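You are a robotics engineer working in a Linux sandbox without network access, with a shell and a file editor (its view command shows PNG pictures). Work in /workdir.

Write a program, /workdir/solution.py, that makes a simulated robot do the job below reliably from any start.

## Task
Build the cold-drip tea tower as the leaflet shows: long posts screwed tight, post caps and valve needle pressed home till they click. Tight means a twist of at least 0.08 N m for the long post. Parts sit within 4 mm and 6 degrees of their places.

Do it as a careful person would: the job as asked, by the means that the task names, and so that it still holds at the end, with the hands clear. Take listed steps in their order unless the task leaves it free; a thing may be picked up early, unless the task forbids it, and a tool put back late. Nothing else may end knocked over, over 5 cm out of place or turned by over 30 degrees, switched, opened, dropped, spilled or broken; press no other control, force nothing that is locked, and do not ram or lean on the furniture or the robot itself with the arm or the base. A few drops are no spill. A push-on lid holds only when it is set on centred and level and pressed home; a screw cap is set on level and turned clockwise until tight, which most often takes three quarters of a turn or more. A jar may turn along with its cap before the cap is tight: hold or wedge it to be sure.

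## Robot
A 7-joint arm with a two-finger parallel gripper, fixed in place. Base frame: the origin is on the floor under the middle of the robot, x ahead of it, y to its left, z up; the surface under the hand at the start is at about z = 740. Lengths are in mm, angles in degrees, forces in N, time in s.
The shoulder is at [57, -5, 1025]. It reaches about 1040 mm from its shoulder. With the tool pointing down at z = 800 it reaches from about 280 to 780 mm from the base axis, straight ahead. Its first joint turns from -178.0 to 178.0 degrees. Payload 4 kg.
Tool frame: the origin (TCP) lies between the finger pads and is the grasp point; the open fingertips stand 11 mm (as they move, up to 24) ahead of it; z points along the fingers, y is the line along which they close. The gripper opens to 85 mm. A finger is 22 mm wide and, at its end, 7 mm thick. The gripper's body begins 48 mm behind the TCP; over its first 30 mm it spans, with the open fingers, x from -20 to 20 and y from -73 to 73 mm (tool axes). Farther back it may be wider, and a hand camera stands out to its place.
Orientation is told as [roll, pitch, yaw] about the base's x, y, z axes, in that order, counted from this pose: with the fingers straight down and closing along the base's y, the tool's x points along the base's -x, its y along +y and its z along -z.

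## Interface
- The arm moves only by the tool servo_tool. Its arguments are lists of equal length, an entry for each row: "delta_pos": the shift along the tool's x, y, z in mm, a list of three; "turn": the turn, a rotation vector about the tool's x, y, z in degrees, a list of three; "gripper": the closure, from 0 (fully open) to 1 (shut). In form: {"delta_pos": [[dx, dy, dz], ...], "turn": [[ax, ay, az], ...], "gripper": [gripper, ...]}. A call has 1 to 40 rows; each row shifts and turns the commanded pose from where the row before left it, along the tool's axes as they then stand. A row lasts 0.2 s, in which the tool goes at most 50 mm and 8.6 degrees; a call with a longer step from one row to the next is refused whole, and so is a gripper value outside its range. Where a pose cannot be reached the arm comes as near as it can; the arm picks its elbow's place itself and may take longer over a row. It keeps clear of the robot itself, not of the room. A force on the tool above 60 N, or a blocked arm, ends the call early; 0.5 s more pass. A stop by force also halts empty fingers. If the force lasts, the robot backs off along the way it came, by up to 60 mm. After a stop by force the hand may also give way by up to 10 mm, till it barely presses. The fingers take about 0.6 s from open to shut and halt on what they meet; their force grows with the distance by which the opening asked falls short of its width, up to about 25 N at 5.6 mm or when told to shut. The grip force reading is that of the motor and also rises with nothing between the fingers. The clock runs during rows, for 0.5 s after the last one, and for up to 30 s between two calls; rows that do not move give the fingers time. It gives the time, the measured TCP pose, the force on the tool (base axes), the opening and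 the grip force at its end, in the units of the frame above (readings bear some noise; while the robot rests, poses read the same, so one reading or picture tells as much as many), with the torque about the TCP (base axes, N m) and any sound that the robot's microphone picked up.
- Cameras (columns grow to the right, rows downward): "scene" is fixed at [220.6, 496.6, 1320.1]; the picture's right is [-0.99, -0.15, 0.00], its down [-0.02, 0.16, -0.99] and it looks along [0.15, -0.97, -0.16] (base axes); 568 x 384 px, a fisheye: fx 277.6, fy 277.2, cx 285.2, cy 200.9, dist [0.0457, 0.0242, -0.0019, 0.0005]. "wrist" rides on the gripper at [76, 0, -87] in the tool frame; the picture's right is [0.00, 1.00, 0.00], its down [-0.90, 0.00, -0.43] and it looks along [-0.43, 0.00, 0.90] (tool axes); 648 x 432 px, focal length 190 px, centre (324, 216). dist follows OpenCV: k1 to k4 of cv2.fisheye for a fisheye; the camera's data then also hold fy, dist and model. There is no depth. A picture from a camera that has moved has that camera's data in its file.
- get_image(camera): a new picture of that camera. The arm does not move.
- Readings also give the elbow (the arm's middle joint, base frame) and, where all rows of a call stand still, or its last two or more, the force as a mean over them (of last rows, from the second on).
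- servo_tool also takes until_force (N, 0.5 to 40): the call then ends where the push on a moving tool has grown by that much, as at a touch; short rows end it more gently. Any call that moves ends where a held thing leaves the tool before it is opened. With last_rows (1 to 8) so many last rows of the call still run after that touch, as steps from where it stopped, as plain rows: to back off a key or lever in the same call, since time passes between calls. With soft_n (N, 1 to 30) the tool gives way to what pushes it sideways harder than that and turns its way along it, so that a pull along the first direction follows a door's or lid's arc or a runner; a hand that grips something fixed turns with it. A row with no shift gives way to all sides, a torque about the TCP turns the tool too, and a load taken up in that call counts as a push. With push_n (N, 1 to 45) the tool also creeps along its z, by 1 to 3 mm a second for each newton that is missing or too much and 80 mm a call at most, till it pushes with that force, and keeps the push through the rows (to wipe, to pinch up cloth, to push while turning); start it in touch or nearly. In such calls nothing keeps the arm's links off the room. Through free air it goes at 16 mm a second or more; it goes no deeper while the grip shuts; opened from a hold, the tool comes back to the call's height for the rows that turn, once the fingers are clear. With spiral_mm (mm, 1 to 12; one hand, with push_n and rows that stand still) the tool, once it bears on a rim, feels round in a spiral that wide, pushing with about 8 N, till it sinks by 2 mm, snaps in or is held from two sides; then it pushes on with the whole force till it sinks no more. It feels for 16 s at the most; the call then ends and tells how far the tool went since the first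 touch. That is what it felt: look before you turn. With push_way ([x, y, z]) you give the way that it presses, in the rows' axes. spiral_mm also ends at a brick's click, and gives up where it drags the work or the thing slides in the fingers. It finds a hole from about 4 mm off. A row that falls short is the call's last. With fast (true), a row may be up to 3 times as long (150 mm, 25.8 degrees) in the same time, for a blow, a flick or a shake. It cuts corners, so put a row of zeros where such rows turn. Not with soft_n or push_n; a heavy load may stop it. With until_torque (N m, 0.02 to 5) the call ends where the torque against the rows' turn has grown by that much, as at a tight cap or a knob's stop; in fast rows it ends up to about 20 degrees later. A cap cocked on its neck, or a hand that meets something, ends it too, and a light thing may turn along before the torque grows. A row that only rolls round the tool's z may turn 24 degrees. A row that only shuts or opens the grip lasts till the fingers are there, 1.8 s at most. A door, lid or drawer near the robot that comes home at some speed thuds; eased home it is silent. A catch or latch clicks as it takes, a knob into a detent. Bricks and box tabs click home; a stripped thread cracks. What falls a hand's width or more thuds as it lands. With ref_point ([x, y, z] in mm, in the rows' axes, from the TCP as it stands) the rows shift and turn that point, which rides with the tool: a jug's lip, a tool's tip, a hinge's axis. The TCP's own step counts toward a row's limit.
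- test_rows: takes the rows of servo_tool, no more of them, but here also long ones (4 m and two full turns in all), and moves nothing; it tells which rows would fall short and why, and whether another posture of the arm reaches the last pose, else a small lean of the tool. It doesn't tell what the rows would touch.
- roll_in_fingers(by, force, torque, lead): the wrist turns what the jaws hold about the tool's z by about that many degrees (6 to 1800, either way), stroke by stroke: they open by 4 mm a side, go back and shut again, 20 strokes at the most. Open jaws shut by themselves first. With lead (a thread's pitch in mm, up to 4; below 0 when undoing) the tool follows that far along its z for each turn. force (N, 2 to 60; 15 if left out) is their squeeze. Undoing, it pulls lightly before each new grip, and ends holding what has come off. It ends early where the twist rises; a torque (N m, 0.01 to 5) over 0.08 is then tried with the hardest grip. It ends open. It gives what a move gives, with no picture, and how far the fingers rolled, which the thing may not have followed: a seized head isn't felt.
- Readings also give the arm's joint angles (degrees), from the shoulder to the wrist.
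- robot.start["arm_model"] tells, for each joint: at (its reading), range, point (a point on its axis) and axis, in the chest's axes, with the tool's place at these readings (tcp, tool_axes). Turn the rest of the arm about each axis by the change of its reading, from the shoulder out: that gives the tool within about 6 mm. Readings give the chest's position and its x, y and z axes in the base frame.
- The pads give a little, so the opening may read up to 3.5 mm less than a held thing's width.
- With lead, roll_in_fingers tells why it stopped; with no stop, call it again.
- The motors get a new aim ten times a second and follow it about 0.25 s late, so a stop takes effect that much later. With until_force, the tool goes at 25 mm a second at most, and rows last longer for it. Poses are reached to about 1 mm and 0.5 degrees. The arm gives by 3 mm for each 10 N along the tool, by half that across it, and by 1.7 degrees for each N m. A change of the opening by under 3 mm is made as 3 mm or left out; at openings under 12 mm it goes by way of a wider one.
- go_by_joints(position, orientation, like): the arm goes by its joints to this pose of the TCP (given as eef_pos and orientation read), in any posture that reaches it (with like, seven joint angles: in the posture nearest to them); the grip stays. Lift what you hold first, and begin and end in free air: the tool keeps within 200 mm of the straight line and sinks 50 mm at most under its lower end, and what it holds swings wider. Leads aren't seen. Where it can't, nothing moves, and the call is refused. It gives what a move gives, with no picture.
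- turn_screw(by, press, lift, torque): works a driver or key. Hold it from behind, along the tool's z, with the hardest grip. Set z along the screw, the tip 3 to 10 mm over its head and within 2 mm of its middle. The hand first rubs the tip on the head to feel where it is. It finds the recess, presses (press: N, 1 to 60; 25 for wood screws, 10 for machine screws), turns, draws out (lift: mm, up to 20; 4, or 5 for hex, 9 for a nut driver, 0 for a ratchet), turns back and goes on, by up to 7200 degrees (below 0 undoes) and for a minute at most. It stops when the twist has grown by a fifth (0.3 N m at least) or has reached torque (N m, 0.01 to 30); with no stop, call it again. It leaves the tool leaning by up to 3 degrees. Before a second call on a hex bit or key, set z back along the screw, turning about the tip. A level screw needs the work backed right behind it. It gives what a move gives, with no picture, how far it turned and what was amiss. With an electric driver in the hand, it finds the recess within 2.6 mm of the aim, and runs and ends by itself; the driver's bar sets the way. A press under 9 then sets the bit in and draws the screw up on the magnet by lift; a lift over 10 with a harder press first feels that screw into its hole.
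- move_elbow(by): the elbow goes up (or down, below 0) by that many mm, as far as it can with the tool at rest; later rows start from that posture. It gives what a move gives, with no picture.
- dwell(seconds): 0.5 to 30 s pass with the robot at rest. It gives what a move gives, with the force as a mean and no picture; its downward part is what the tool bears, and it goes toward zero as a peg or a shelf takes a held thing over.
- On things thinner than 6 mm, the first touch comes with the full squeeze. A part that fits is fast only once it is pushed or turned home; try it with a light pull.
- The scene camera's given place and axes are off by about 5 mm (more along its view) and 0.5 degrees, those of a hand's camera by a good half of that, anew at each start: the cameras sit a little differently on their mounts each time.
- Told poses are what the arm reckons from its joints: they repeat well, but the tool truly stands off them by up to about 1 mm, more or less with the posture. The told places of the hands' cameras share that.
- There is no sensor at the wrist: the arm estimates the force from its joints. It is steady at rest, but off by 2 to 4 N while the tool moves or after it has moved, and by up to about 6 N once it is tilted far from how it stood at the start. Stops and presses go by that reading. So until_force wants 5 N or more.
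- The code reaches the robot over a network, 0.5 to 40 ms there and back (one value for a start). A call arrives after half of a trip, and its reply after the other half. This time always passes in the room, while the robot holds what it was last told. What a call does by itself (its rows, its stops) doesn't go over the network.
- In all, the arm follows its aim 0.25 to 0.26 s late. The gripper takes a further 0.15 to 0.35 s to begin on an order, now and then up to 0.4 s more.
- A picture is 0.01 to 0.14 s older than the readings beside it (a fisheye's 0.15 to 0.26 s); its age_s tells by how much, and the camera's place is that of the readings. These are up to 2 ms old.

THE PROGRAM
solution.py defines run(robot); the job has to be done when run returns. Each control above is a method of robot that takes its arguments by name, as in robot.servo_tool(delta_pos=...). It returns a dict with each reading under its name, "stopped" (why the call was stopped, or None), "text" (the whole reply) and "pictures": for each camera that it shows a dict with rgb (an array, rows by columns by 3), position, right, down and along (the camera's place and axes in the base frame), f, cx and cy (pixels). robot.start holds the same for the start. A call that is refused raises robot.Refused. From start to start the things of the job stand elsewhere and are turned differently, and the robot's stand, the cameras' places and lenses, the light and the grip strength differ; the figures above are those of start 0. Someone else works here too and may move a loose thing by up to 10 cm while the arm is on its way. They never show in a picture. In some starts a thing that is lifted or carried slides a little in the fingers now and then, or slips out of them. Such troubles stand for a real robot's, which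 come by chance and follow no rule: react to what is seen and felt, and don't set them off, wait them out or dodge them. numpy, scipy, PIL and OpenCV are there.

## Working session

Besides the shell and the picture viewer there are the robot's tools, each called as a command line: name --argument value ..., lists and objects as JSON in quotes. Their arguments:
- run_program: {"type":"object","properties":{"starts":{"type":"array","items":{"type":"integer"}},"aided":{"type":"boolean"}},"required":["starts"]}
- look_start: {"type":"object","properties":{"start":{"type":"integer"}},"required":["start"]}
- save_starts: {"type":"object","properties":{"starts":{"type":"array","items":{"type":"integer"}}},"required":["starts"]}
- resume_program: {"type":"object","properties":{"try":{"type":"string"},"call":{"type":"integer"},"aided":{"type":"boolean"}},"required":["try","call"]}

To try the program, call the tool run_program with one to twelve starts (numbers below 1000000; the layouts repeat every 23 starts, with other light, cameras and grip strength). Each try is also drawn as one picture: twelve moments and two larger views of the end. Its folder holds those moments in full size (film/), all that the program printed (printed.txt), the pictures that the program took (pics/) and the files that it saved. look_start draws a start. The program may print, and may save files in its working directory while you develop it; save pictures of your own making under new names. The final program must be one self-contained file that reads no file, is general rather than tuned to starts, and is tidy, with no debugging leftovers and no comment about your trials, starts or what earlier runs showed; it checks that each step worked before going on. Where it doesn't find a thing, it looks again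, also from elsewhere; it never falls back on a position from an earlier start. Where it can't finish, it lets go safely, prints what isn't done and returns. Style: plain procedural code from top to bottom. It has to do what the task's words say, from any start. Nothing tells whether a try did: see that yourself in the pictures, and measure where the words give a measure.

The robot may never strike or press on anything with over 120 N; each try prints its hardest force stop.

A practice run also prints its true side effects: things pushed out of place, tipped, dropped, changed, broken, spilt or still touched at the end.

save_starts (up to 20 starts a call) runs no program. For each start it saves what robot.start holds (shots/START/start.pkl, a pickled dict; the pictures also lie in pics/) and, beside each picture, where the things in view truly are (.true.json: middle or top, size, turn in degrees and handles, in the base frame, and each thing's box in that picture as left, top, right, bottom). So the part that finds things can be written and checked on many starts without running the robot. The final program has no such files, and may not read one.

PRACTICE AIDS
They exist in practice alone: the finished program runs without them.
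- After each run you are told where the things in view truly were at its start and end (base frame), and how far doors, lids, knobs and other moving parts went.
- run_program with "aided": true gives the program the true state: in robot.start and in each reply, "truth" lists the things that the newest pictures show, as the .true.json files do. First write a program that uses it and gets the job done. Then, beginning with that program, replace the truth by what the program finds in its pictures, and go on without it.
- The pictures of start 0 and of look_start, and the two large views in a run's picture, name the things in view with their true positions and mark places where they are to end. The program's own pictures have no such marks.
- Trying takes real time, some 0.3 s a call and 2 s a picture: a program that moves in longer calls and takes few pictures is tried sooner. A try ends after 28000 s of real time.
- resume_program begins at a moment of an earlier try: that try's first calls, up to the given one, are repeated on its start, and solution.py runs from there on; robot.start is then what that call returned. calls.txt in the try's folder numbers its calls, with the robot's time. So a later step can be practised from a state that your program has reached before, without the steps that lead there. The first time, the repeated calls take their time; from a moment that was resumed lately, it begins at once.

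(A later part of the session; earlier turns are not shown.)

```bash
cd /workdir && awk '/STEP 17 /,/STEP 18 /' runs/035_start79/log.txt | cut -c1-170 | sed -n 8,75p; awk '/STEP 16 /,/STEP 17 /' runs/035_start82/log.txt | cut -c1-170 | sed -n 8,70p; awk '$1>=786 && $1<=800' runs/035_start82/moves.txt | cut -c1-250
```

```text
[513]     SOUND heard: thud
[513]     STOP FORCED: the held thing left the tool
[513] PRINT Trouble: the needle slipped out of the fingers
[589]   guess needle [584. 644. 805.] 0 0.15
[630]   guess needle [581. 317. 744.] 90 0.62
[630] found again [('needle', array([582., 316., 744.]), 90, 146, 0.69)]
[630] ASIDE needle [630.48 283.28 743.95 -47.55  31.97] [548.85 273.01 743.95 -31.91 -47.59] 90.0
[630]   way [630.48 283.28 743.95 -47.55  31.97] merit 16.17 open 26 tilt 90.0 terms [ 31.33 609.39 765.95 114.76  -0.    -0.  ]
[633]   hover [0.21 0.38 0.  ] 0.69
[636]   close [ 0.28 -0.22  0.  ] 0.53 off [-0.12  0.35  0.72 -0.16 -0.1  -0.33]
[638]   width 8.0
[638]   in hand [-0.06  0.   -0.35 -0.   -0.1  -0.  ]
[641]   held [-0.22  0.13 -0.35 -0.   -0.21  0.  ] 0.61 free [-0.07  0.13 -1.84  0.    0.45  0.  ] 0.67
[641]     SLID
[644]   held [-0.18  0.05  0.03  0.    0.07  0.  ] 0.64 free [-0.14  0.06 -0.17  0.    0.64  0.  ] 0.64
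[648]     at 6.0 [-0.    0.02 -0.3   0.12  0.04 -0.16]
[649]     short 1.7 [0.08 0.29] [-0.1, -1.3, 1.1] [-0.12, 0.01, 0.12]
[652]   way [548.93 273.3  743.95 -31.91 -47.59] merit -23.01 open 26 tilt 56.0 terms [  22.51  458.24  767.91 -146.35   18.84  -28.3 ]
[655]   hover [-0.57  0.22 -0.  ] 0.83
[658]   close [0.87 1.65 0.  ] 0.88 off [ 0.23 -1.6   0.59 -0.04  0.02  0.13]
[660]   elbow 61.0 [-17.2  162.15  45.87] [-22.7, 51.5, -40.3, 128.5, -11.7, -13.5, -111.7]
[661]   width 7.6
[661]   in hand [-0.27  0.   -0.25 -0.   -0.2  -0.  ]
[664]   held [-0.08  0.1  -0.04 -0.01  0.04 -0.  ] 0.61 free [-0.    0.1  -0.2   0.    0.14  0.  ] 0.6
[672]   held [-0.17  0.33 -0.06 -0.04  0.22 -0.  ] 0.61 free [ 0.08  0.5   2.39 -0.05 -0.72 -0.  ] 0.64
[672]   tower [-0.03  0.03 -0.35 -0.03  0.06 -0.  ] 0.6
[672]   bearer [-0.02  0.14] 0.57
[675]     at 14 [ 0.01  0.54  1.1   0.06 -0.15  0.06]
[678]     short -1.93 [2.06 0.54] [0.7, -1.4, 0.1] [-0.26, 0.16, 0.25]
[679]   pressed [595.4, 17.8, 1067.7] [0.6, -0.3, 17.3] 3
[682]   eased [593.9, 17.2, 1067.8] [0.1, -0.5, 3.3] 3
[690]   pressed [614.1, 29.0, 1101.4] [-1.1, -1.0, 29.4] 3
[693]   eased [614.4, 29.0, 1101.6] [-0.7, 0.8, 11.6] 3
[698]   pressed [614.4, 28.9, 1101.4] [-0.1, -0.1, 28.1] 3
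[701]   eased [614.3, 28.6, 1101.9] [-0.4, 0.0, 10.3] 3
[702] PRINT Trouble: the needle did not click
[702]   way [615.01  28.89 949.89  -0.33  -0.16] merit 12.27 open 26 tilt 10.0 terms [   2.77  555.59 1070.92  107.32    9.69    2.64]
[705]   hover [ 0.4  2.1 -0. ] 0.47
[708]   close [-0.18 -0.01 -0.  ] 0.47 off [-0.27 -0.06  0.42 -0.05 -0.21 -0.09]
[709]   width 8.0
[709]   in hand [-0.27 -0.    0.25 -0.   -0.16 -0.  ]
[712]   held [-0.05  0.07 -0.02  0.03 -0.08  0.  ] 0.53 free [ 0.03  0.01  5.45 -0.07 -0.09 -0.  ] 0.66
[712]     SLID
[714]   held [-0.09  0.13 -0.04  0.   -0.11 -0.  ] 0.59 free [-0.07  0.25 -0.44  0.05 -2.38  0.  ] 0.75
[714]     SLID
[714]   tower [ 0.41 -0.27 -0.08 -0.07  0.14  0.  ] 0.61
[714]   bearer [0.25 0.16] 0.53
[716]   held [0.06 0.02 0.04 0.07 0.02 0.  ] 0.69 free [-0.02  0.05 -2.44  0.08 -0.57  0.  ] 0.76
[716]   tower [-0.27  0.27  0.1  -0.06  0.02 -0.  ] 0.67
[716]   bearer [-0.    0.04] 0.61
[719]     at 14 [-0.32  0.12 -0.41 -0.06  0.1   0.28]
[722]     short -5.01 [ 0.5  -0.16] [0.2, 0.7, -0.6] [-0.1, 0.19, 0.13]
[725]   held [ 0.04  0.03  0.03  0.04 -0.01  0.  ] 0.67 free [-0.03  0.08 -2.65  0.06 -0.58  0.  ] 0.68
[725]   tower [ 0.14 -0.19  0.2  -0.02  0.02  0.  ] 0.66
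[725]   bearer [-0.01  0.  ] 0.61
[728]     at 14 [-0.45  0.4  -0.22  0.28  0.04 -0.14]
[731]     short -4.93 [0.53 0.78] [-0.1, -0.6, -0.1] [-0.01, -0.04, 0.23]
[734]   held [-0.04  0.06 -0.05  0.02  0.05  0.  ] 0.65 free [-0.02  0.12 -2.66  0.04 -0.58  0.  ] 0.74
[734]     SLID
[734]   tower [ 0.17 -0.03 -0.25  0.    0.06  0.  ] 0.66
[734]   bearer [0.13 0.06] 0.6
[738]     at 14 [ 0.27  0.03 -0.49 -0.05 -0.11 -0.43]
[741]     short -0.59 [ 0.67 -0.17] [-1.0, -0.9, 1.0] [-0.07, -0.03, -0.01]
[742]   pressed [612.7, 29.1, 1081.7] [-2.2, -0.9, 21.2] 3
[745]   eased [612.9, 29.1, 1081.8] [0.2, -0.6, 9.1] 3
[756] PRINT Trouble: the needle did not click
[756]   way [617.45  29.33 958.35  -0.69  -0.2 ] merit 15.29 open 26 tilt 10.0 terms [   2.97  554.95 1079.36    2.25    0.55  -10.69]
[759]   faint needle 0.16
[700] found again [('water glass', array([ 433., -401.,  770.]), 90, 52, 0.75)]
[705]   tower [ 0.34  0.16  0.38 -0.12  0.12  0.39] 0.89
[705]   way [ 404.13 -438.55  769.7    35.08   45.3 ] merit -9.46 open 77.4 tilt 45.0 terms [-44.06 543.89 778.42 -83.69 -44.73  -4.94]
[710]   hover [-0.59  0.76 -0.  ] 0.69
[713]   close [ 0.55 -0.97 -0.  ] 0.52 off [ 0.3   0.12  1.01  0.11 -0.12  0.17]
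[715]   width 59.2
[715]   in hand [-0.04  0.   -0.73  0.    0.3  -0.  ]
[725]   held [-0.26 -0.47  0.1   0.06  0.1  -0.  ] 0.35 free [-1.54  0.02  1.84  0.17 -3.61 -0.  ] 0.51
[725]     SLID
[727]   held [-0.    0.04 -0.01  0.    0.04 -0.  ] 0.52 free [-0.01  0.04 -0.    0.01  0.05 -0.  ] 0.51
[730]     at 32 [ 0.27 -0.99 -0.66 -0.05 -0.18  0.08]
[731]     short 28.62 [ 0.45 -0.95] [0.0, -0.4, 0.5] [-0.27, -0.22, 0.11]
[734]   held [ 0.11  0.06 -0.19  0.05 -0.01 -0.  ] 0.53 free [ 0.15  0.09 -0.25  0.09 -0.04 -0.  ] 0.53
[737]     at 32 [-0.18 -0.7   0.02 -0.22  0.21 -0.29]
[738]     short 28.62 [-0.18 -0.9 ] [0.5, -1.0, 1.0] [-0.3, -0.07, 0.02]
[741]   held [ 0.05  0.04 -0.06  0.04  0.03 -0.  ] 0.53 free [ 0.06  0.05 -0.07  0.05  0.03 -0.  ] 0.53
[744]     at 32 [ 0.43  0.34  0.32 -0.04 -0.11  0.22]
[745]     short 28.9 [0.11 0.28] [2.7, -1.5, 1.1] [0.03, 0.06, -0.22]
[748]   held [-0.    0.05  0.11  0.04  0.01 -0.  ] 0.53 free [-0.02  0.07  0.14  0.06  0.03 -0.  ] 0.53
[751]     at 32 [-0.14  0.23  0.24 -0.05 -0.01 -0.38]
[754]     short 0.84 [ 0.14 -0.55] [0.4, -1.3, 1.4] [-0.09, -0.12, -0.02]
[758]   tower [-0.37  0.44  0.27  0.1  -0.05 -0.33] 0.77
[758]   seated [-0.12  0.35] 0.34 off seat [ 0.56 -1.83]
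[768]   tower [-0.37 -0.3   0.41  0.06  0.26  0.03] 0.77
[768]   tower [ 0.28  0.22  0.74  0.18 -0.05 -0.16] 0.75
[768]   tower [-0.08 -0.15  0.47 -0.27 -0.17  0.09] 0.7
[768]   tower [ 0.11  0.35  0.59 -0.25  0.26 -0.  ] 0.73
[768]   seated [ 0.1  -0.42] 0.33 off seat [ 0.83 -2.71]
[768] PRINT Trouble: the water glass does not sit in its seat
[784]   guess water glass [ 497.  127. 1003.] 140 0.34
[797]     SOUND heard: pop
[799]     SOUND heard: pop, pop, thud
[799] PRINT Trouble: the arm fell short of its goal
[842]   guess water glass [905. 460. 770.] 90 0.19
[906] PRINT Trouble: not found: water glass
[906] PRINT Stopped: not found: water glass
[906] PRINT Not done: water glass, needle, ice grid, lid
[907] PRINT END done 16 cpu 209 time 1811.2
787 servo_tool 6 1573.1 [390.5, -102.9, 959.8] [0.2, 0.1, -180.0] J [-13.0, 10.8, 5.2, 111.6, -1.0, 57.5, 18.7] E [136.0, -22.8, 1438.0] F [0.5, -0.6, -1.0] 85.2 None []
789 servo_tool 6 1574.9 [341.2, 75.5, 960.3] [0.2, 0.1, -180.0] J [8.4, 4.2, -7.0, 119.6, 0.8, 56.2, -15.8] E [91.1, -1.0, 1443.9] F [1.7, -1.8, -1.1] 85.2 None []
791 servo_tool 10 1577.5 [390.3, 279.8, 959.9] [-0.3, 0.2, 179.9] J [29.7, 22.3, -14.4, 96.2, 6.0, 62.0, -45.9] E [200.0, 73.0, 1415.0] F [1.9, 0.6, -0.3] 85.2 None []
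793 servo_tool 7 1579.5 [488.9, 499.9, 960.3] [0.2, 13.9, -179.6] J [51.4, 46.6, -7.6, 53.7, 18.0, 73.0, -60.2] E [254.0, 234.9, 1314.9] F [2.0, -0.3, -1.2] 85.2 None []
795 servo_tool 6 1581.3 [490.0, 310.4, 959.6] [-0.1, 14.2, 179.9] J [35.7, 27.2, -8.0, 89.5, 16.3, 54.0, -51.2] E [219.1, 106.9, 1399.0] F [2.5, 0.9, -0.2] 85.2 None []
797 servo_tool 9 1583.8 [491.4, 129.1, 1069.6] [0.2, 14.8, -179.7] J [15.2, 9.7, -5.8, 93.4, 7.1, 63.3, -22.9] E [128.9, 13.0, 1440.1] F [1.6, 11.2, 12.9] 82.0 None []
799 servo_tool 9 1586.2 [490.6, -88.2, 968.9] [2.5, 14.4, 179.5] J [-8.2, 13.0, 4.5, 109.0, -2.2, 43.4, 13.1] E [152.9, -19.0, 1435.1] F [-1.5, -21.5, 30.3] 86.8 None []
800 servo_tool 26 1592.0 [429.3, 173.4, 1031.3] [1.8, 2.8, -21.4] J [-1.0, 18.1, -31.8, 90.7, 6.4, 74.2, 127.2] E [187.1, -8.9, 1426.0] F [-6.5, 0.1, -2.5] 85.2 None []
```

```bash
cd /workdir && wc -l src/*.py && cat src/a_head.py src/b_fit.py
```

```text
   118 src/a_head.py
   276 src/b_fit.py
   327 src/c_move.py
   312 src/d_find.py
   140 src/d_more.py
   147 src/e_look.py
   128 src/f_plan.py
   314 src/g_work.py
   242 src/h_run.py
  2004 total
"""Builds the cold-drip tea tower in the order of its leaflet.

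Every part is known as a stack of round segments. The program finds the parts by colour and
outline in the wrist camera's pictures, measures each held part and its seat in the same picture,
lowers it under a force guard and looks at the result. Lengths are in mm, angles in degrees.
A pose is a 4 x 4 matrix; a part's origin is the middle of its foot and its z is its axis.
"""
import itertools
from functools import cache
from types import SimpleNamespace

import cv2
import numpy as np
from scipy.spatial.transform import Rotation

TABLE = 740.0
RACK_FLOOR, RACK_TOP, HOLDER_FLOOR = TABLE + 6, TABLE + 30, TABLE + 8
UP = np.array([0.0, 0.0, 1.0])
POST_CIRCLE = 66.0
POST_PLACES = [(POST_CIRCLE * np.cos(a), POST_CIRCLE * np.sin(a)) for a in np.radians([90, 210, 330])]


def segment(z0, z1, r0, r1=None, bore=0.0, at=(0.0, 0.0)):
    """A round piece from height z0 (radius r0) to z1 (radius r1); without a radius it is a hole."""
    return SimpleNamespace(z0=z0, z1=z1, r0=r0, r1=r0 if r1 is None else r1, bore=bore, at=np.array(at))


def post(shoulder, top):
    return [segment(0, shoulder, 7.94), segment(shoulder, top - 2.3, 3.95), segment(top - 2.3, top, 3.95, 2.5)]


def plug(spigot, radius, bore):
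    return [segment(0, 7.2, spigot), segment(7.2, 15.9, radius), segment(15.9, 17, radius, radius - 1, bore)]


SHAPES = {
    'base': [segment(3, 23.3, 94.5), segment(24, 29, 43, bore=39.9), segment(24, 24, 0, bore=39.9)]
            + [segment(24, 34.7, 2.7, at=place) for place in POST_PLACES],
    'ring': [segment(0, 15, 80, bore=26), segment(0, 0, 0, bore=26)]
            + [segment(0, 15, 0, bore=4.4, at=place) for place in POST_PLACES],
    'long post': post(134, 162),
    'short post': post(66, 91),
    'needle': [segment(0, 4, 2.3, 3.95), segment(4, 116, 3.95), segment(116, 118, 3.95, 2.9)],
    'carafe': [segment(0, 31, 38), segment(31, 56, 38, 24), segment(56, 78, 24, bore=20.4)],
    'leaf glass': [segment(0, 9.5, 6.8), segment(9.5, 54, 24.8), segment(54, 72, 29.7, bore=21.5)],
    'water glass': [segment(0, 9.5, 6.8), segment(9.5, 40, 24.8), segment(40, 94, 29.7, bore=26)],
    'funnel': [segment(0, 7.2, 19.4), segment(7.2, 16.7, 26.85), segment(7.7, 7.7, 0, bore=4.8)],
    'spreader': plug(20.5, 28.6, 8.8),
    'lid': plug(24.8, 30.05, 8.35),
    'filter': [segment(0, 4, 18.5, 20.7), segment(4, 72, 3.9), segment(72, 74, 3.9, 2.5)],
    'ice grid': [segment(0, 4, 23, 25.1), segment(4, 64.7, 7.4), segment(64.7, 66, 7.4, 6.5, bore=4.4)],
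    'cap': [segment(0, 12, 9.5), segment(12, 15.5, 9.5, 8.6), segment(15.5, 18.5, 8.6, 6.4), segment(18.5, 20.5, 6.4, 3)],
}
SHAPES['base marks'] = SHAPES['base'][3:]
SHAPES['ring marks'] = [segment(15, 15, 0, bore=4.4, at=place) for place in POST_PLACES]
RACKED = ('long post', 'short post', 'needle')
DISCS = ('funnel', 'spreader', 'lid')
SPOUTED = ('leaf glass', 'water glass')
GLASSES = ('carafe', *SPOUTED)
SNUG = ('long post', 'short post', 'ring', 'cap')

state = SimpleNamespace()


# ---------------------------------------------------------------- geometry

def pose_of(position=(0, 0, 0), rotation=np.eye(3)):
    pose = np.eye(4)
    pose[:3, :3], pose[:3, 3] = rotation, position
    return pose


def turn_by(vector):
    return Rotation.from_rotvec(np.asarray(vector, float), degrees=True).as_matrix()


def turn_of(rotation):
    return Rotation.from_matrix(rotation).as_rotvec(degrees=True)


def standing(x, y, z=TABLE, yaw=0.0):
    return pose_of((x, y, z), turn_by([0, 0, yaw]))


def carried(pose, points):
    return np.asarray(points, float) @ pose[:3, :3].T + pose[:3, 3]


def shifted(pose, shift):
    return pose_of(shift) @ pose


def nudged(pose, step, frame):
    """The pose moved by step: a shift along the frame's axes and a turn about them."""
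    return frame @ pose_of(step[:3], turn_by(step[3:])) @ np.linalg.inv(frame) @ pose


def unit(vectors):
    return vectors / (np.linalg.norm(vectors, axis=-1, keepdims=True) + 1e-12)


def lean_of(pose):
    return np.degrees(np.arccos(np.clip(pose[2, 2], -1, 1)))


def yaw_of(pose):
    return np.degrees(np.arctan2(pose[1, 0], pose[0, 0]))


def wrapped(angle, period=360.0):
    return (angle + period / 2) % period - period / 2


def finger_reach(opening):
    """How far the fingertips stand ahead of the TCP."""
    return min(24.5, np.sqrt(57.15 ** 2 - (opening / 2 - 5.2) ** 2) - 32.3)


# ---------------------------------------------------------------- outlines in pictures

def view_of(picture, tool, opening):
    """A picture with its gradients and its camera's pose."""
    axes = np.stack([picture['right'], picture['down'], picture['along']], 1)
    told = pose_of(picture['position'], Rotation.from_matrix(axes).as_matrix())
    image = cv2.GaussianBlur(picture['rgb'].astype(np.float32), (0, 0), 0.6)
    linear = cv2.GaussianBlur(picture['rgb'].astype(np.float32) ** 2 / 255, (0, 0), 0.6)
    light = cv2.GaussianBlur(linear, (0, 0), 8.0) + 15
    slope = [cv2.Scharr(linear, cv2.CV_32F, *axis) / 32 / light for axis in ((1, 0), (0, 1))]
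    slope = [2.2 * s - 1.2 * s.mean(2, keepdims=True) for s in slope]  # hue tells more than shading does
    noise = max(float(np.median(np.linalg.norm(slope[0][:230], axis=2))), 0.014)
    view = SimpleNamespace(told=told, told_f=picture['f'], centre=np.array([picture['cx'], picture['cy']]) - 0.5,
                           image=image, slope=[s / noise for s in slope], tool=tool, opening=opening, masks={})
    correct_camera(view)
    return view


def correct_camera(view):
    view.camera = view.told @ pose_of(state.mount[:3], turn_by(state.mount[3:6]))
    view.f = view.told_f * (1 + state.mount[6] / 100)


def in_camera(view, points):
    return (points - view.camera[:3, 3]) @ view.camera[:3, :3]


def project(view, points):
    local = in_camera(view, points)
    return view.centre + view.f * local[..., :2] / np.maximum(local[..., 2:], 1.0)


def sample(image, pixels, how=cv2.INTER_LINEAR):
    grid = pixels.reshape(-1, pixels.shape[-2], 2).astype(np.float32)
    return cv2.remap(image, grid, None, how).reshape(pixels.shape[:-1] + image.shape[2:])


def behind_shape(points, eye, shape, pose, margin):
    """Which points a shape, grown by the margin, hides from the eye."""
    inverse = np.linalg.inv(pose)
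    start = carried(inverse, points)
    way = carried(inverse, eye) - start + 1e-9
    hidden = np.zeros(len(points), bool)
    for piece in shape:
        if not piece.r0:
            continue
        ends = (np.array([[piece.z0 - margin], [piece.z1 + margin]]) - start[:, 2]) / way[:, 2]
        first, last = np.clip(np.sort(ends, 0), 0, 1)
        side = start[:, :2] - piece.at
        nearest = np.clip(-(side * way[:, :2]).sum(1) / (way[:, :2] ** 2).sum(1), first, last)
        along = np.stack([nearest, first, last])
        radii = np.linalg.norm(side + along[..., None] * way[:, :2], axis=2)
        outside = np.interp(start[:, 2] + along * way[:, 2], [piece.z0, piece.z1], [piece.r0, piece.r1])
        hidden |= (last > first) & (radii < outside + margin).any(0) & (radii.max(0) > piece.bore - margin)
    return hidden


def gripper_boxes(opening):
    """Fingers, links and body as boxes (lowest corner, highest corner) in the tool's frame."""
    half, tip = opening / 2, finger_reach(opening)
    right = [((-11.5, half, tip - 38), (11.5, half + 8, tip + 0.5)),
             ((-9, half + 7, tip - 40), (9, half + 15, tip - 6)),
             ((-19, max(half - 6, 5), tip - 56), (19, half + 32, tip - 37)),
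             ((-20, max(half / 2 - 4, 5), -60), (20, min(half + 50, 73), tip - 54)),
             ((-20, 20, -95), (20, 66 + half / 6, -48))]
    left = [((lo[0], -hi[1], lo[2]), (hi[0], -lo[1], hi[2])) for lo, hi in right]
    return np.array(right + left + [((-20, -40, -100), (20, 40, -47)), ((-38, -38, -145), (38, 38, -99))], float)


def behind_gripper(view, points):
    inverse = np.linalg.inv(view.tool)
    start = carried(inverse, points)[:, None, None]
    way = carried(inverse, view.camera[:3, 3]) - start + 1e-9
    ends = (gripper_boxes(view.opening) - start) / way
    return (np.maximum(ends.min(2).max(2), 0) < np.minimum(ends.max(2).min(2), 1)).any(1)


def in_sight(view, points, covers=(), border=4):
    """Which points lie in the picture, hidden neither by the gripper nor by the covering (name, pose) pairs."""
    pixels = project(view, points)
    size = np.array(view.image.shape[1::-1])
    seen = (pixels > border).all(1) & (pixels < size - border).all(1) & (in_camera(view, points)[:, 2] > 20)
    seen &= ~behind_gripper(view, points)
    for name, pose in covers:
        seen &= ~behind_shape(points, view.camera[:3, 3], SHAPES[name], pose, 0.7)
    return seen


def outline(view, name, pose, covers=(), spacing=2.0):
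    """The visible points of a part's rims and flanks, the outline's normals in the picture, and the points whose
    motion they show. For a slim piece these lie on its axis, since its width tells nothing sure of its distance."""
    shape = SHAPES[name]
    eye = carried(np.linalg.inv(pose), view.camera[:3, 3])
    gap = spacing * np.linalg.norm(eye - [0, 0, shape[-1].z1 / 2]) / view.f
    middles, spokes, ways, rims = [], [], [], set()
    for piece in shape:
        for z, radius in ((piece.z0, piece.r0 or piece.bore), (piece.z1, piece.r1), (piece.z1, piece.bore)):
            if radius:
                rims.add((*piece.at, z, radius))
        if piece.r0 and piece.z1 - piece.z0 > 5:
            z = np.arange(piece.z0 + gap / 2, piece.z1, gap * (3 if piece.z1 - piece.z0 > 5 * piece.r0 else 1))
            flare = (piece.r1 - piece.r0) / (piece.z1 - piece.z0)
            side = eye[:2] - piece.at
            cosine = (piece.r0 + flare * (eye[2] - piece.z0)) / np.linalg.norm(side)
            if abs(cosine) < 0.98:
                for angle in np.arctan2(side[1], side[0]) + np.array([-1, 1]) * np.arccos(cosine):
                    out = np.array([np.cos(angle), np.sin(angle), 0])
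                    middles.append(np.c_[np.tile(piece.at, (len(z), 1)), z])
                    spokes.append((piece.r0 + flare * (z[:, None] - piece.z0)) * out)
                    ways.append(np.tile(flare * out + UP, (len(z), 1)))
    for x, y, z, radius in sorted(rims):
        angle = np.linspace(0, 2 * np.pi, int(np.clip(2 * np.pi * radius / gap, 16, 160)), endpoint=False)
        middles.append(np.tile([x, y, z], (len(angle), 1)))
        spokes.append(radius * np.c_[np.cos(angle), np.sin(angle), 0 * angle])
        ways.append(np.cross(UP, spokes[-1]))
    middles, spokes, ways = map(np.concatenate, (middles, spokes, ways))
    points = carried(pose, middles + spokes)
    movers = carried(pose, middles + spokes * (np.linalg.norm(spokes, axis=1, keepdims=True) > 10))
    seen = in_sight(view, points, covers)
    on_bore = np.isclose(np.linalg.norm(spokes, axis=1), shape[-1].bore)
    if name not in GLASSES:
        seen &= ~behind_shape(points, view.camera[:3, 3], shape, pose, -0.15) | on_bore & (name == 'funnel' and eye[2] > 40)
    if name in RACKED and pose[2, 2] > 0.9 and pose[2, 3] < RACK_FLOOR + 8:
        seen &= points[:, 2] > RACK_TOP
    if name in ('cap', 'lid', 'spreader'):  # rounded rims show only in the silhouette
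        seen &= on_bore | ~behind_shape(2 * points - view.camera[:3, 3], view.camera[:3, 3], shape, pose, -0.3)
    along = unit(project(view, points + 0.1 * unit(ways) @ pose[:3, :3].T) - project(view, points))[seen]
    return points[seen], np.stack([along[:, 1], -along[:, 0]], 1), movers[seen]


def edge_strength(view, pixels, normals, how=cv2.INTER_LINEAR):
    """The change of colour across the normals, in units of the picture's noise."""
    across = sum(sample(view.slope[k], pixels, how) * normals[..., k:k + 1] for k in (0, 1))
    return np.sqrt((across ** 2).sum(-1))


def nearest_edges(view, points, normals, window):
    """How far each outline point lies from the picture's edge along its normal, and that edge's weight."""
    offsets = np.arange(-window - 0.5, window + 0.51, 0.5)
    pixels = project(view, points)[:, None] + offsets[:, None] * normals[:, None]
    strength = edge_strength(view, pixels, normals[:, None], cv2.INTER_CUBIC)
    before, here, after = strength[:, :-2], strength[:, 1:-1], strength[:, 2:]
    merit = ((here >= before) & (here > after)) * np.sqrt(here) * np.exp(-0.5 * (offsets[1:-1] / window) ** 2)
    pick = np.arange(len(points)), merit.argmax(1)
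    before, here, after = before[pick], here[pick], after[pick]
    distance = offsets[1:-1][pick[1]] + 0.25 * (after - before) / np.maximum(2 * here - before - after, 1e-6)
    weight = (merit[pick] > 0) * np.clip((here - 1.5) / 4.0, 0, 1)
    return np.where(weight > 0, distance, 0.0), weight


def pixel_rates(view, points, normals, frame):
    """Pixels along the normals for each mm of shift and each degree of turn in the frame."""
    local = in_camera(view, points)
    rate = np.c_[normals, -(normals * local[:, :2]).sum(1) / local[:, 2]] * (view.f / local[:, 2:])
    rate = rate @ view.camera[:3, :3].T
    turning = np.radians(np.cross(points - frame[:3, 3], rate))
    return np.c_[rate @ frame[:3, :3], turning @ frame[:3, :3]]


def match_weights(distance, weight, window):
    """Weights that shut out edges far from the outline; neighbouring points count as partly one."""
    return 2.0 * weight / (1 + (distance / (0.3 * window + 0.05)) ** 2)


def fit_together(views, parts, spread, frame, covers=(), windows=(3, 2, 1.5, 1, 1), first=np.zeros(6)):
    """Moves the outlines of (name, pose) pairs as one body onto the pictures' edges, beginning at a first step.

    spread says how far the body may be off in the six ways of the frame (0: not at all).
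    Gives the step in these six ways and the share of the outlines that lies on an edge.
    """
    stiffness = 1 / np.maximum(spread, 1e-3) ** 2
    gone, drawn_at, share = first, np.inf, 0.0
    for window in windows:
        if abs(gone - drawn_at).max() > 0.7:
            drawn_at, undo = gone, np.linalg.inv(nudged(np.eye(4), gone, frame))
            lines = [(view, *outline(view, name, nudged(pose, gone, frame), [cover for cover in covers if cover[1] is not pose]))
                     for view in views for name, pose in parts]
            lines = [line for line in lines if len(line[1])]
        if sum(len(line[1]) for line in lines) < 12:
            return gone, 0.0
        since = nudged(undo, gone, frame)
        rate = np.concatenate([pixel_rates(view, carried(since, movers), normals, frame) for view, _, normals, movers in lines])
        distance, weight = np.hstack([nearest_edges(view, carried(since, points), normals, window) for view, points, normals, _ in lines])
        step = np.zeros(6)
        for _ in range(4):
            weighted = rate.T * match_weights(distance - rate @ step, weight, window)
            step = np.linalg.solve(weighted @ rate + np.diag(stiffness), weighted @ distance - stiffness * gone)
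        gone = gone + step
        share = float(np.mean(np.minimum(2 * weight, 1) * (abs(distance - rate @ step) < 0.7)))
    return gone, share


def step_between(pose, other, frame):
    move = np.linalg.inv(frame) @ other @ np.linalg.inv(pose) @ frame
    return np.r_[move[:3, 3], turn_of(move[:3, :3])]


def fit(views, name, pose, spread, frame=None, covers=(), windows=(3, 2, 1.5, 1, 1), first=None):
    """Fits one part that is expected at the pose, beginning there or at a first pose. Gives its pose and share."""
    frame = pose_of(pose[:3, 3]) if frame is None else frame
    first = step_between(pose, pose if first is None else first, frame)
    step, share = fit_together(views, [(name, pose)], np.array(spread, float), frame, covers, windows, first)
    return nudged(pose, step, frame), share


def outline_scores(views, name, pose, moves, covers=()):
    """How well the part's outline lies on edges after each of the moves (poses applied in the base frame)."""
    total, count = np.zeros(len(moves)), 0
    for view in views:
        points, normals, _ = outline(view, name, pose, covers, spacing=3.0)
        if len(points):
            moved = points @ moves[:, :3, :3].transpose(0, 2, 1) + moves[:, None, :3, 3]
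            strength = edge_strength(view, project(view, moved), normals[None])
            total += (strength ** 2 / (strength ** 2 + 16)).sum(1)
            count += len(points)
    return total / max(count, 30)


def grid_steps(ranges):
    """All steps that combine the given values; ranges maps one of the six ways to its values."""
    steps = np.zeros((int(np.prod([len(values) for values in ranges.values()])), 6))
    for way, values in zip(ranges, np.meshgrid(*ranges.values())):
        steps[:, way] = values.ravel()
    return steps


def moves_in(frame, steps):
    moves = np.tile(np.eye(4), (len(steps), 1, 1))
    moves[:, :3, :3], moves[:, :3, 3] = turn_by(steps[:, 3:]), steps[:, :3]
    return frame @ moves @ np.linalg.inv(frame)


def span(reach, step):
    return np.arange(-round(reach / step), round(reach / step) + 1) * step


def search(views, name, pose, ranges, frame=None, covers=()):
    """The pose on a grid round the given one whose outline lies best on edges, with its score."""
    moves = moves_in(pose_of(pose[:3, 3]) if frame is None else frame, grid_steps(ranges))
    scores = outline_scores(views, name, pose, moves, covers)
    return moves[scores.argmax()] @ pose, float(scores.max())


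def calibrate(views, parts, sideways):
    """Finds the camera's true mount and focal length from standing parts; its sideways shift, which may be
    as large as given, shows only in views from several sides."""
    names, poses = [name for name, _ in parts], [pose for _, pose in parts]
    spread = np.r_[sideways, 3, 3, 0.4, 0.4, 0.4, 0.7, np.full(3 * len(parts), 30)]
    for window in (6, 5, 4, 4, 3, 3, 2, 1.5, 1, 1):
        rates, distances, weights = [], [], []
        for view in views:
            for k, name in enumerate(names):
                points, normals, _ = outline(view, name, poses[k])
                if len(points):
                    rate = np.zeros((len(points), len(spread)))
                    rate[:, :6] = -pixel_rates(view, points, normals, view.camera)
                    rate[:, 6] = ((project(view, points) - view.centre) * normals).sum(1) / 100
                    rate[:, 7 + 3 * k:10 + 3 * k] = pixel_rates(view, points, normals, pose_of(poses[k][:3, 3]))[:, [0, 1, 5]]
                    distance, weight = nearest_edges(view, points, normals, window)
                    rates.append(rate)
                    distances.append(distance)
                    weights.append(weight)
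        rate, distance, weight = map(np.concatenate, (rates, distances, weights))
        gone = np.r_[state.mount, np.zeros(3 * len(parts))]
        step = np.zeros(len(spread))
        for _ in range(4):
            weighted = rate.T * match_weights(distance - rate @ step, weight, window)
            step = np.linalg.solve(weighted @ rate + np.diag(spread ** -2), weighted @ distance - gone / spread ** 2)
        state.mount = state.mount + step[:7]
        for k, (x, y, yaw) in enumerate(step[7:].reshape(-1, 3)):
            poses[k] = nudged(poses[k], np.array([x, y, 0, 0, 0, yaw]), pose_of(poses[k][:3, 3]))
        for view in views:
            correct_camera(view)
    return poses, float(np.median(abs(distance - rate @ step)[weight > 0.5]))
```

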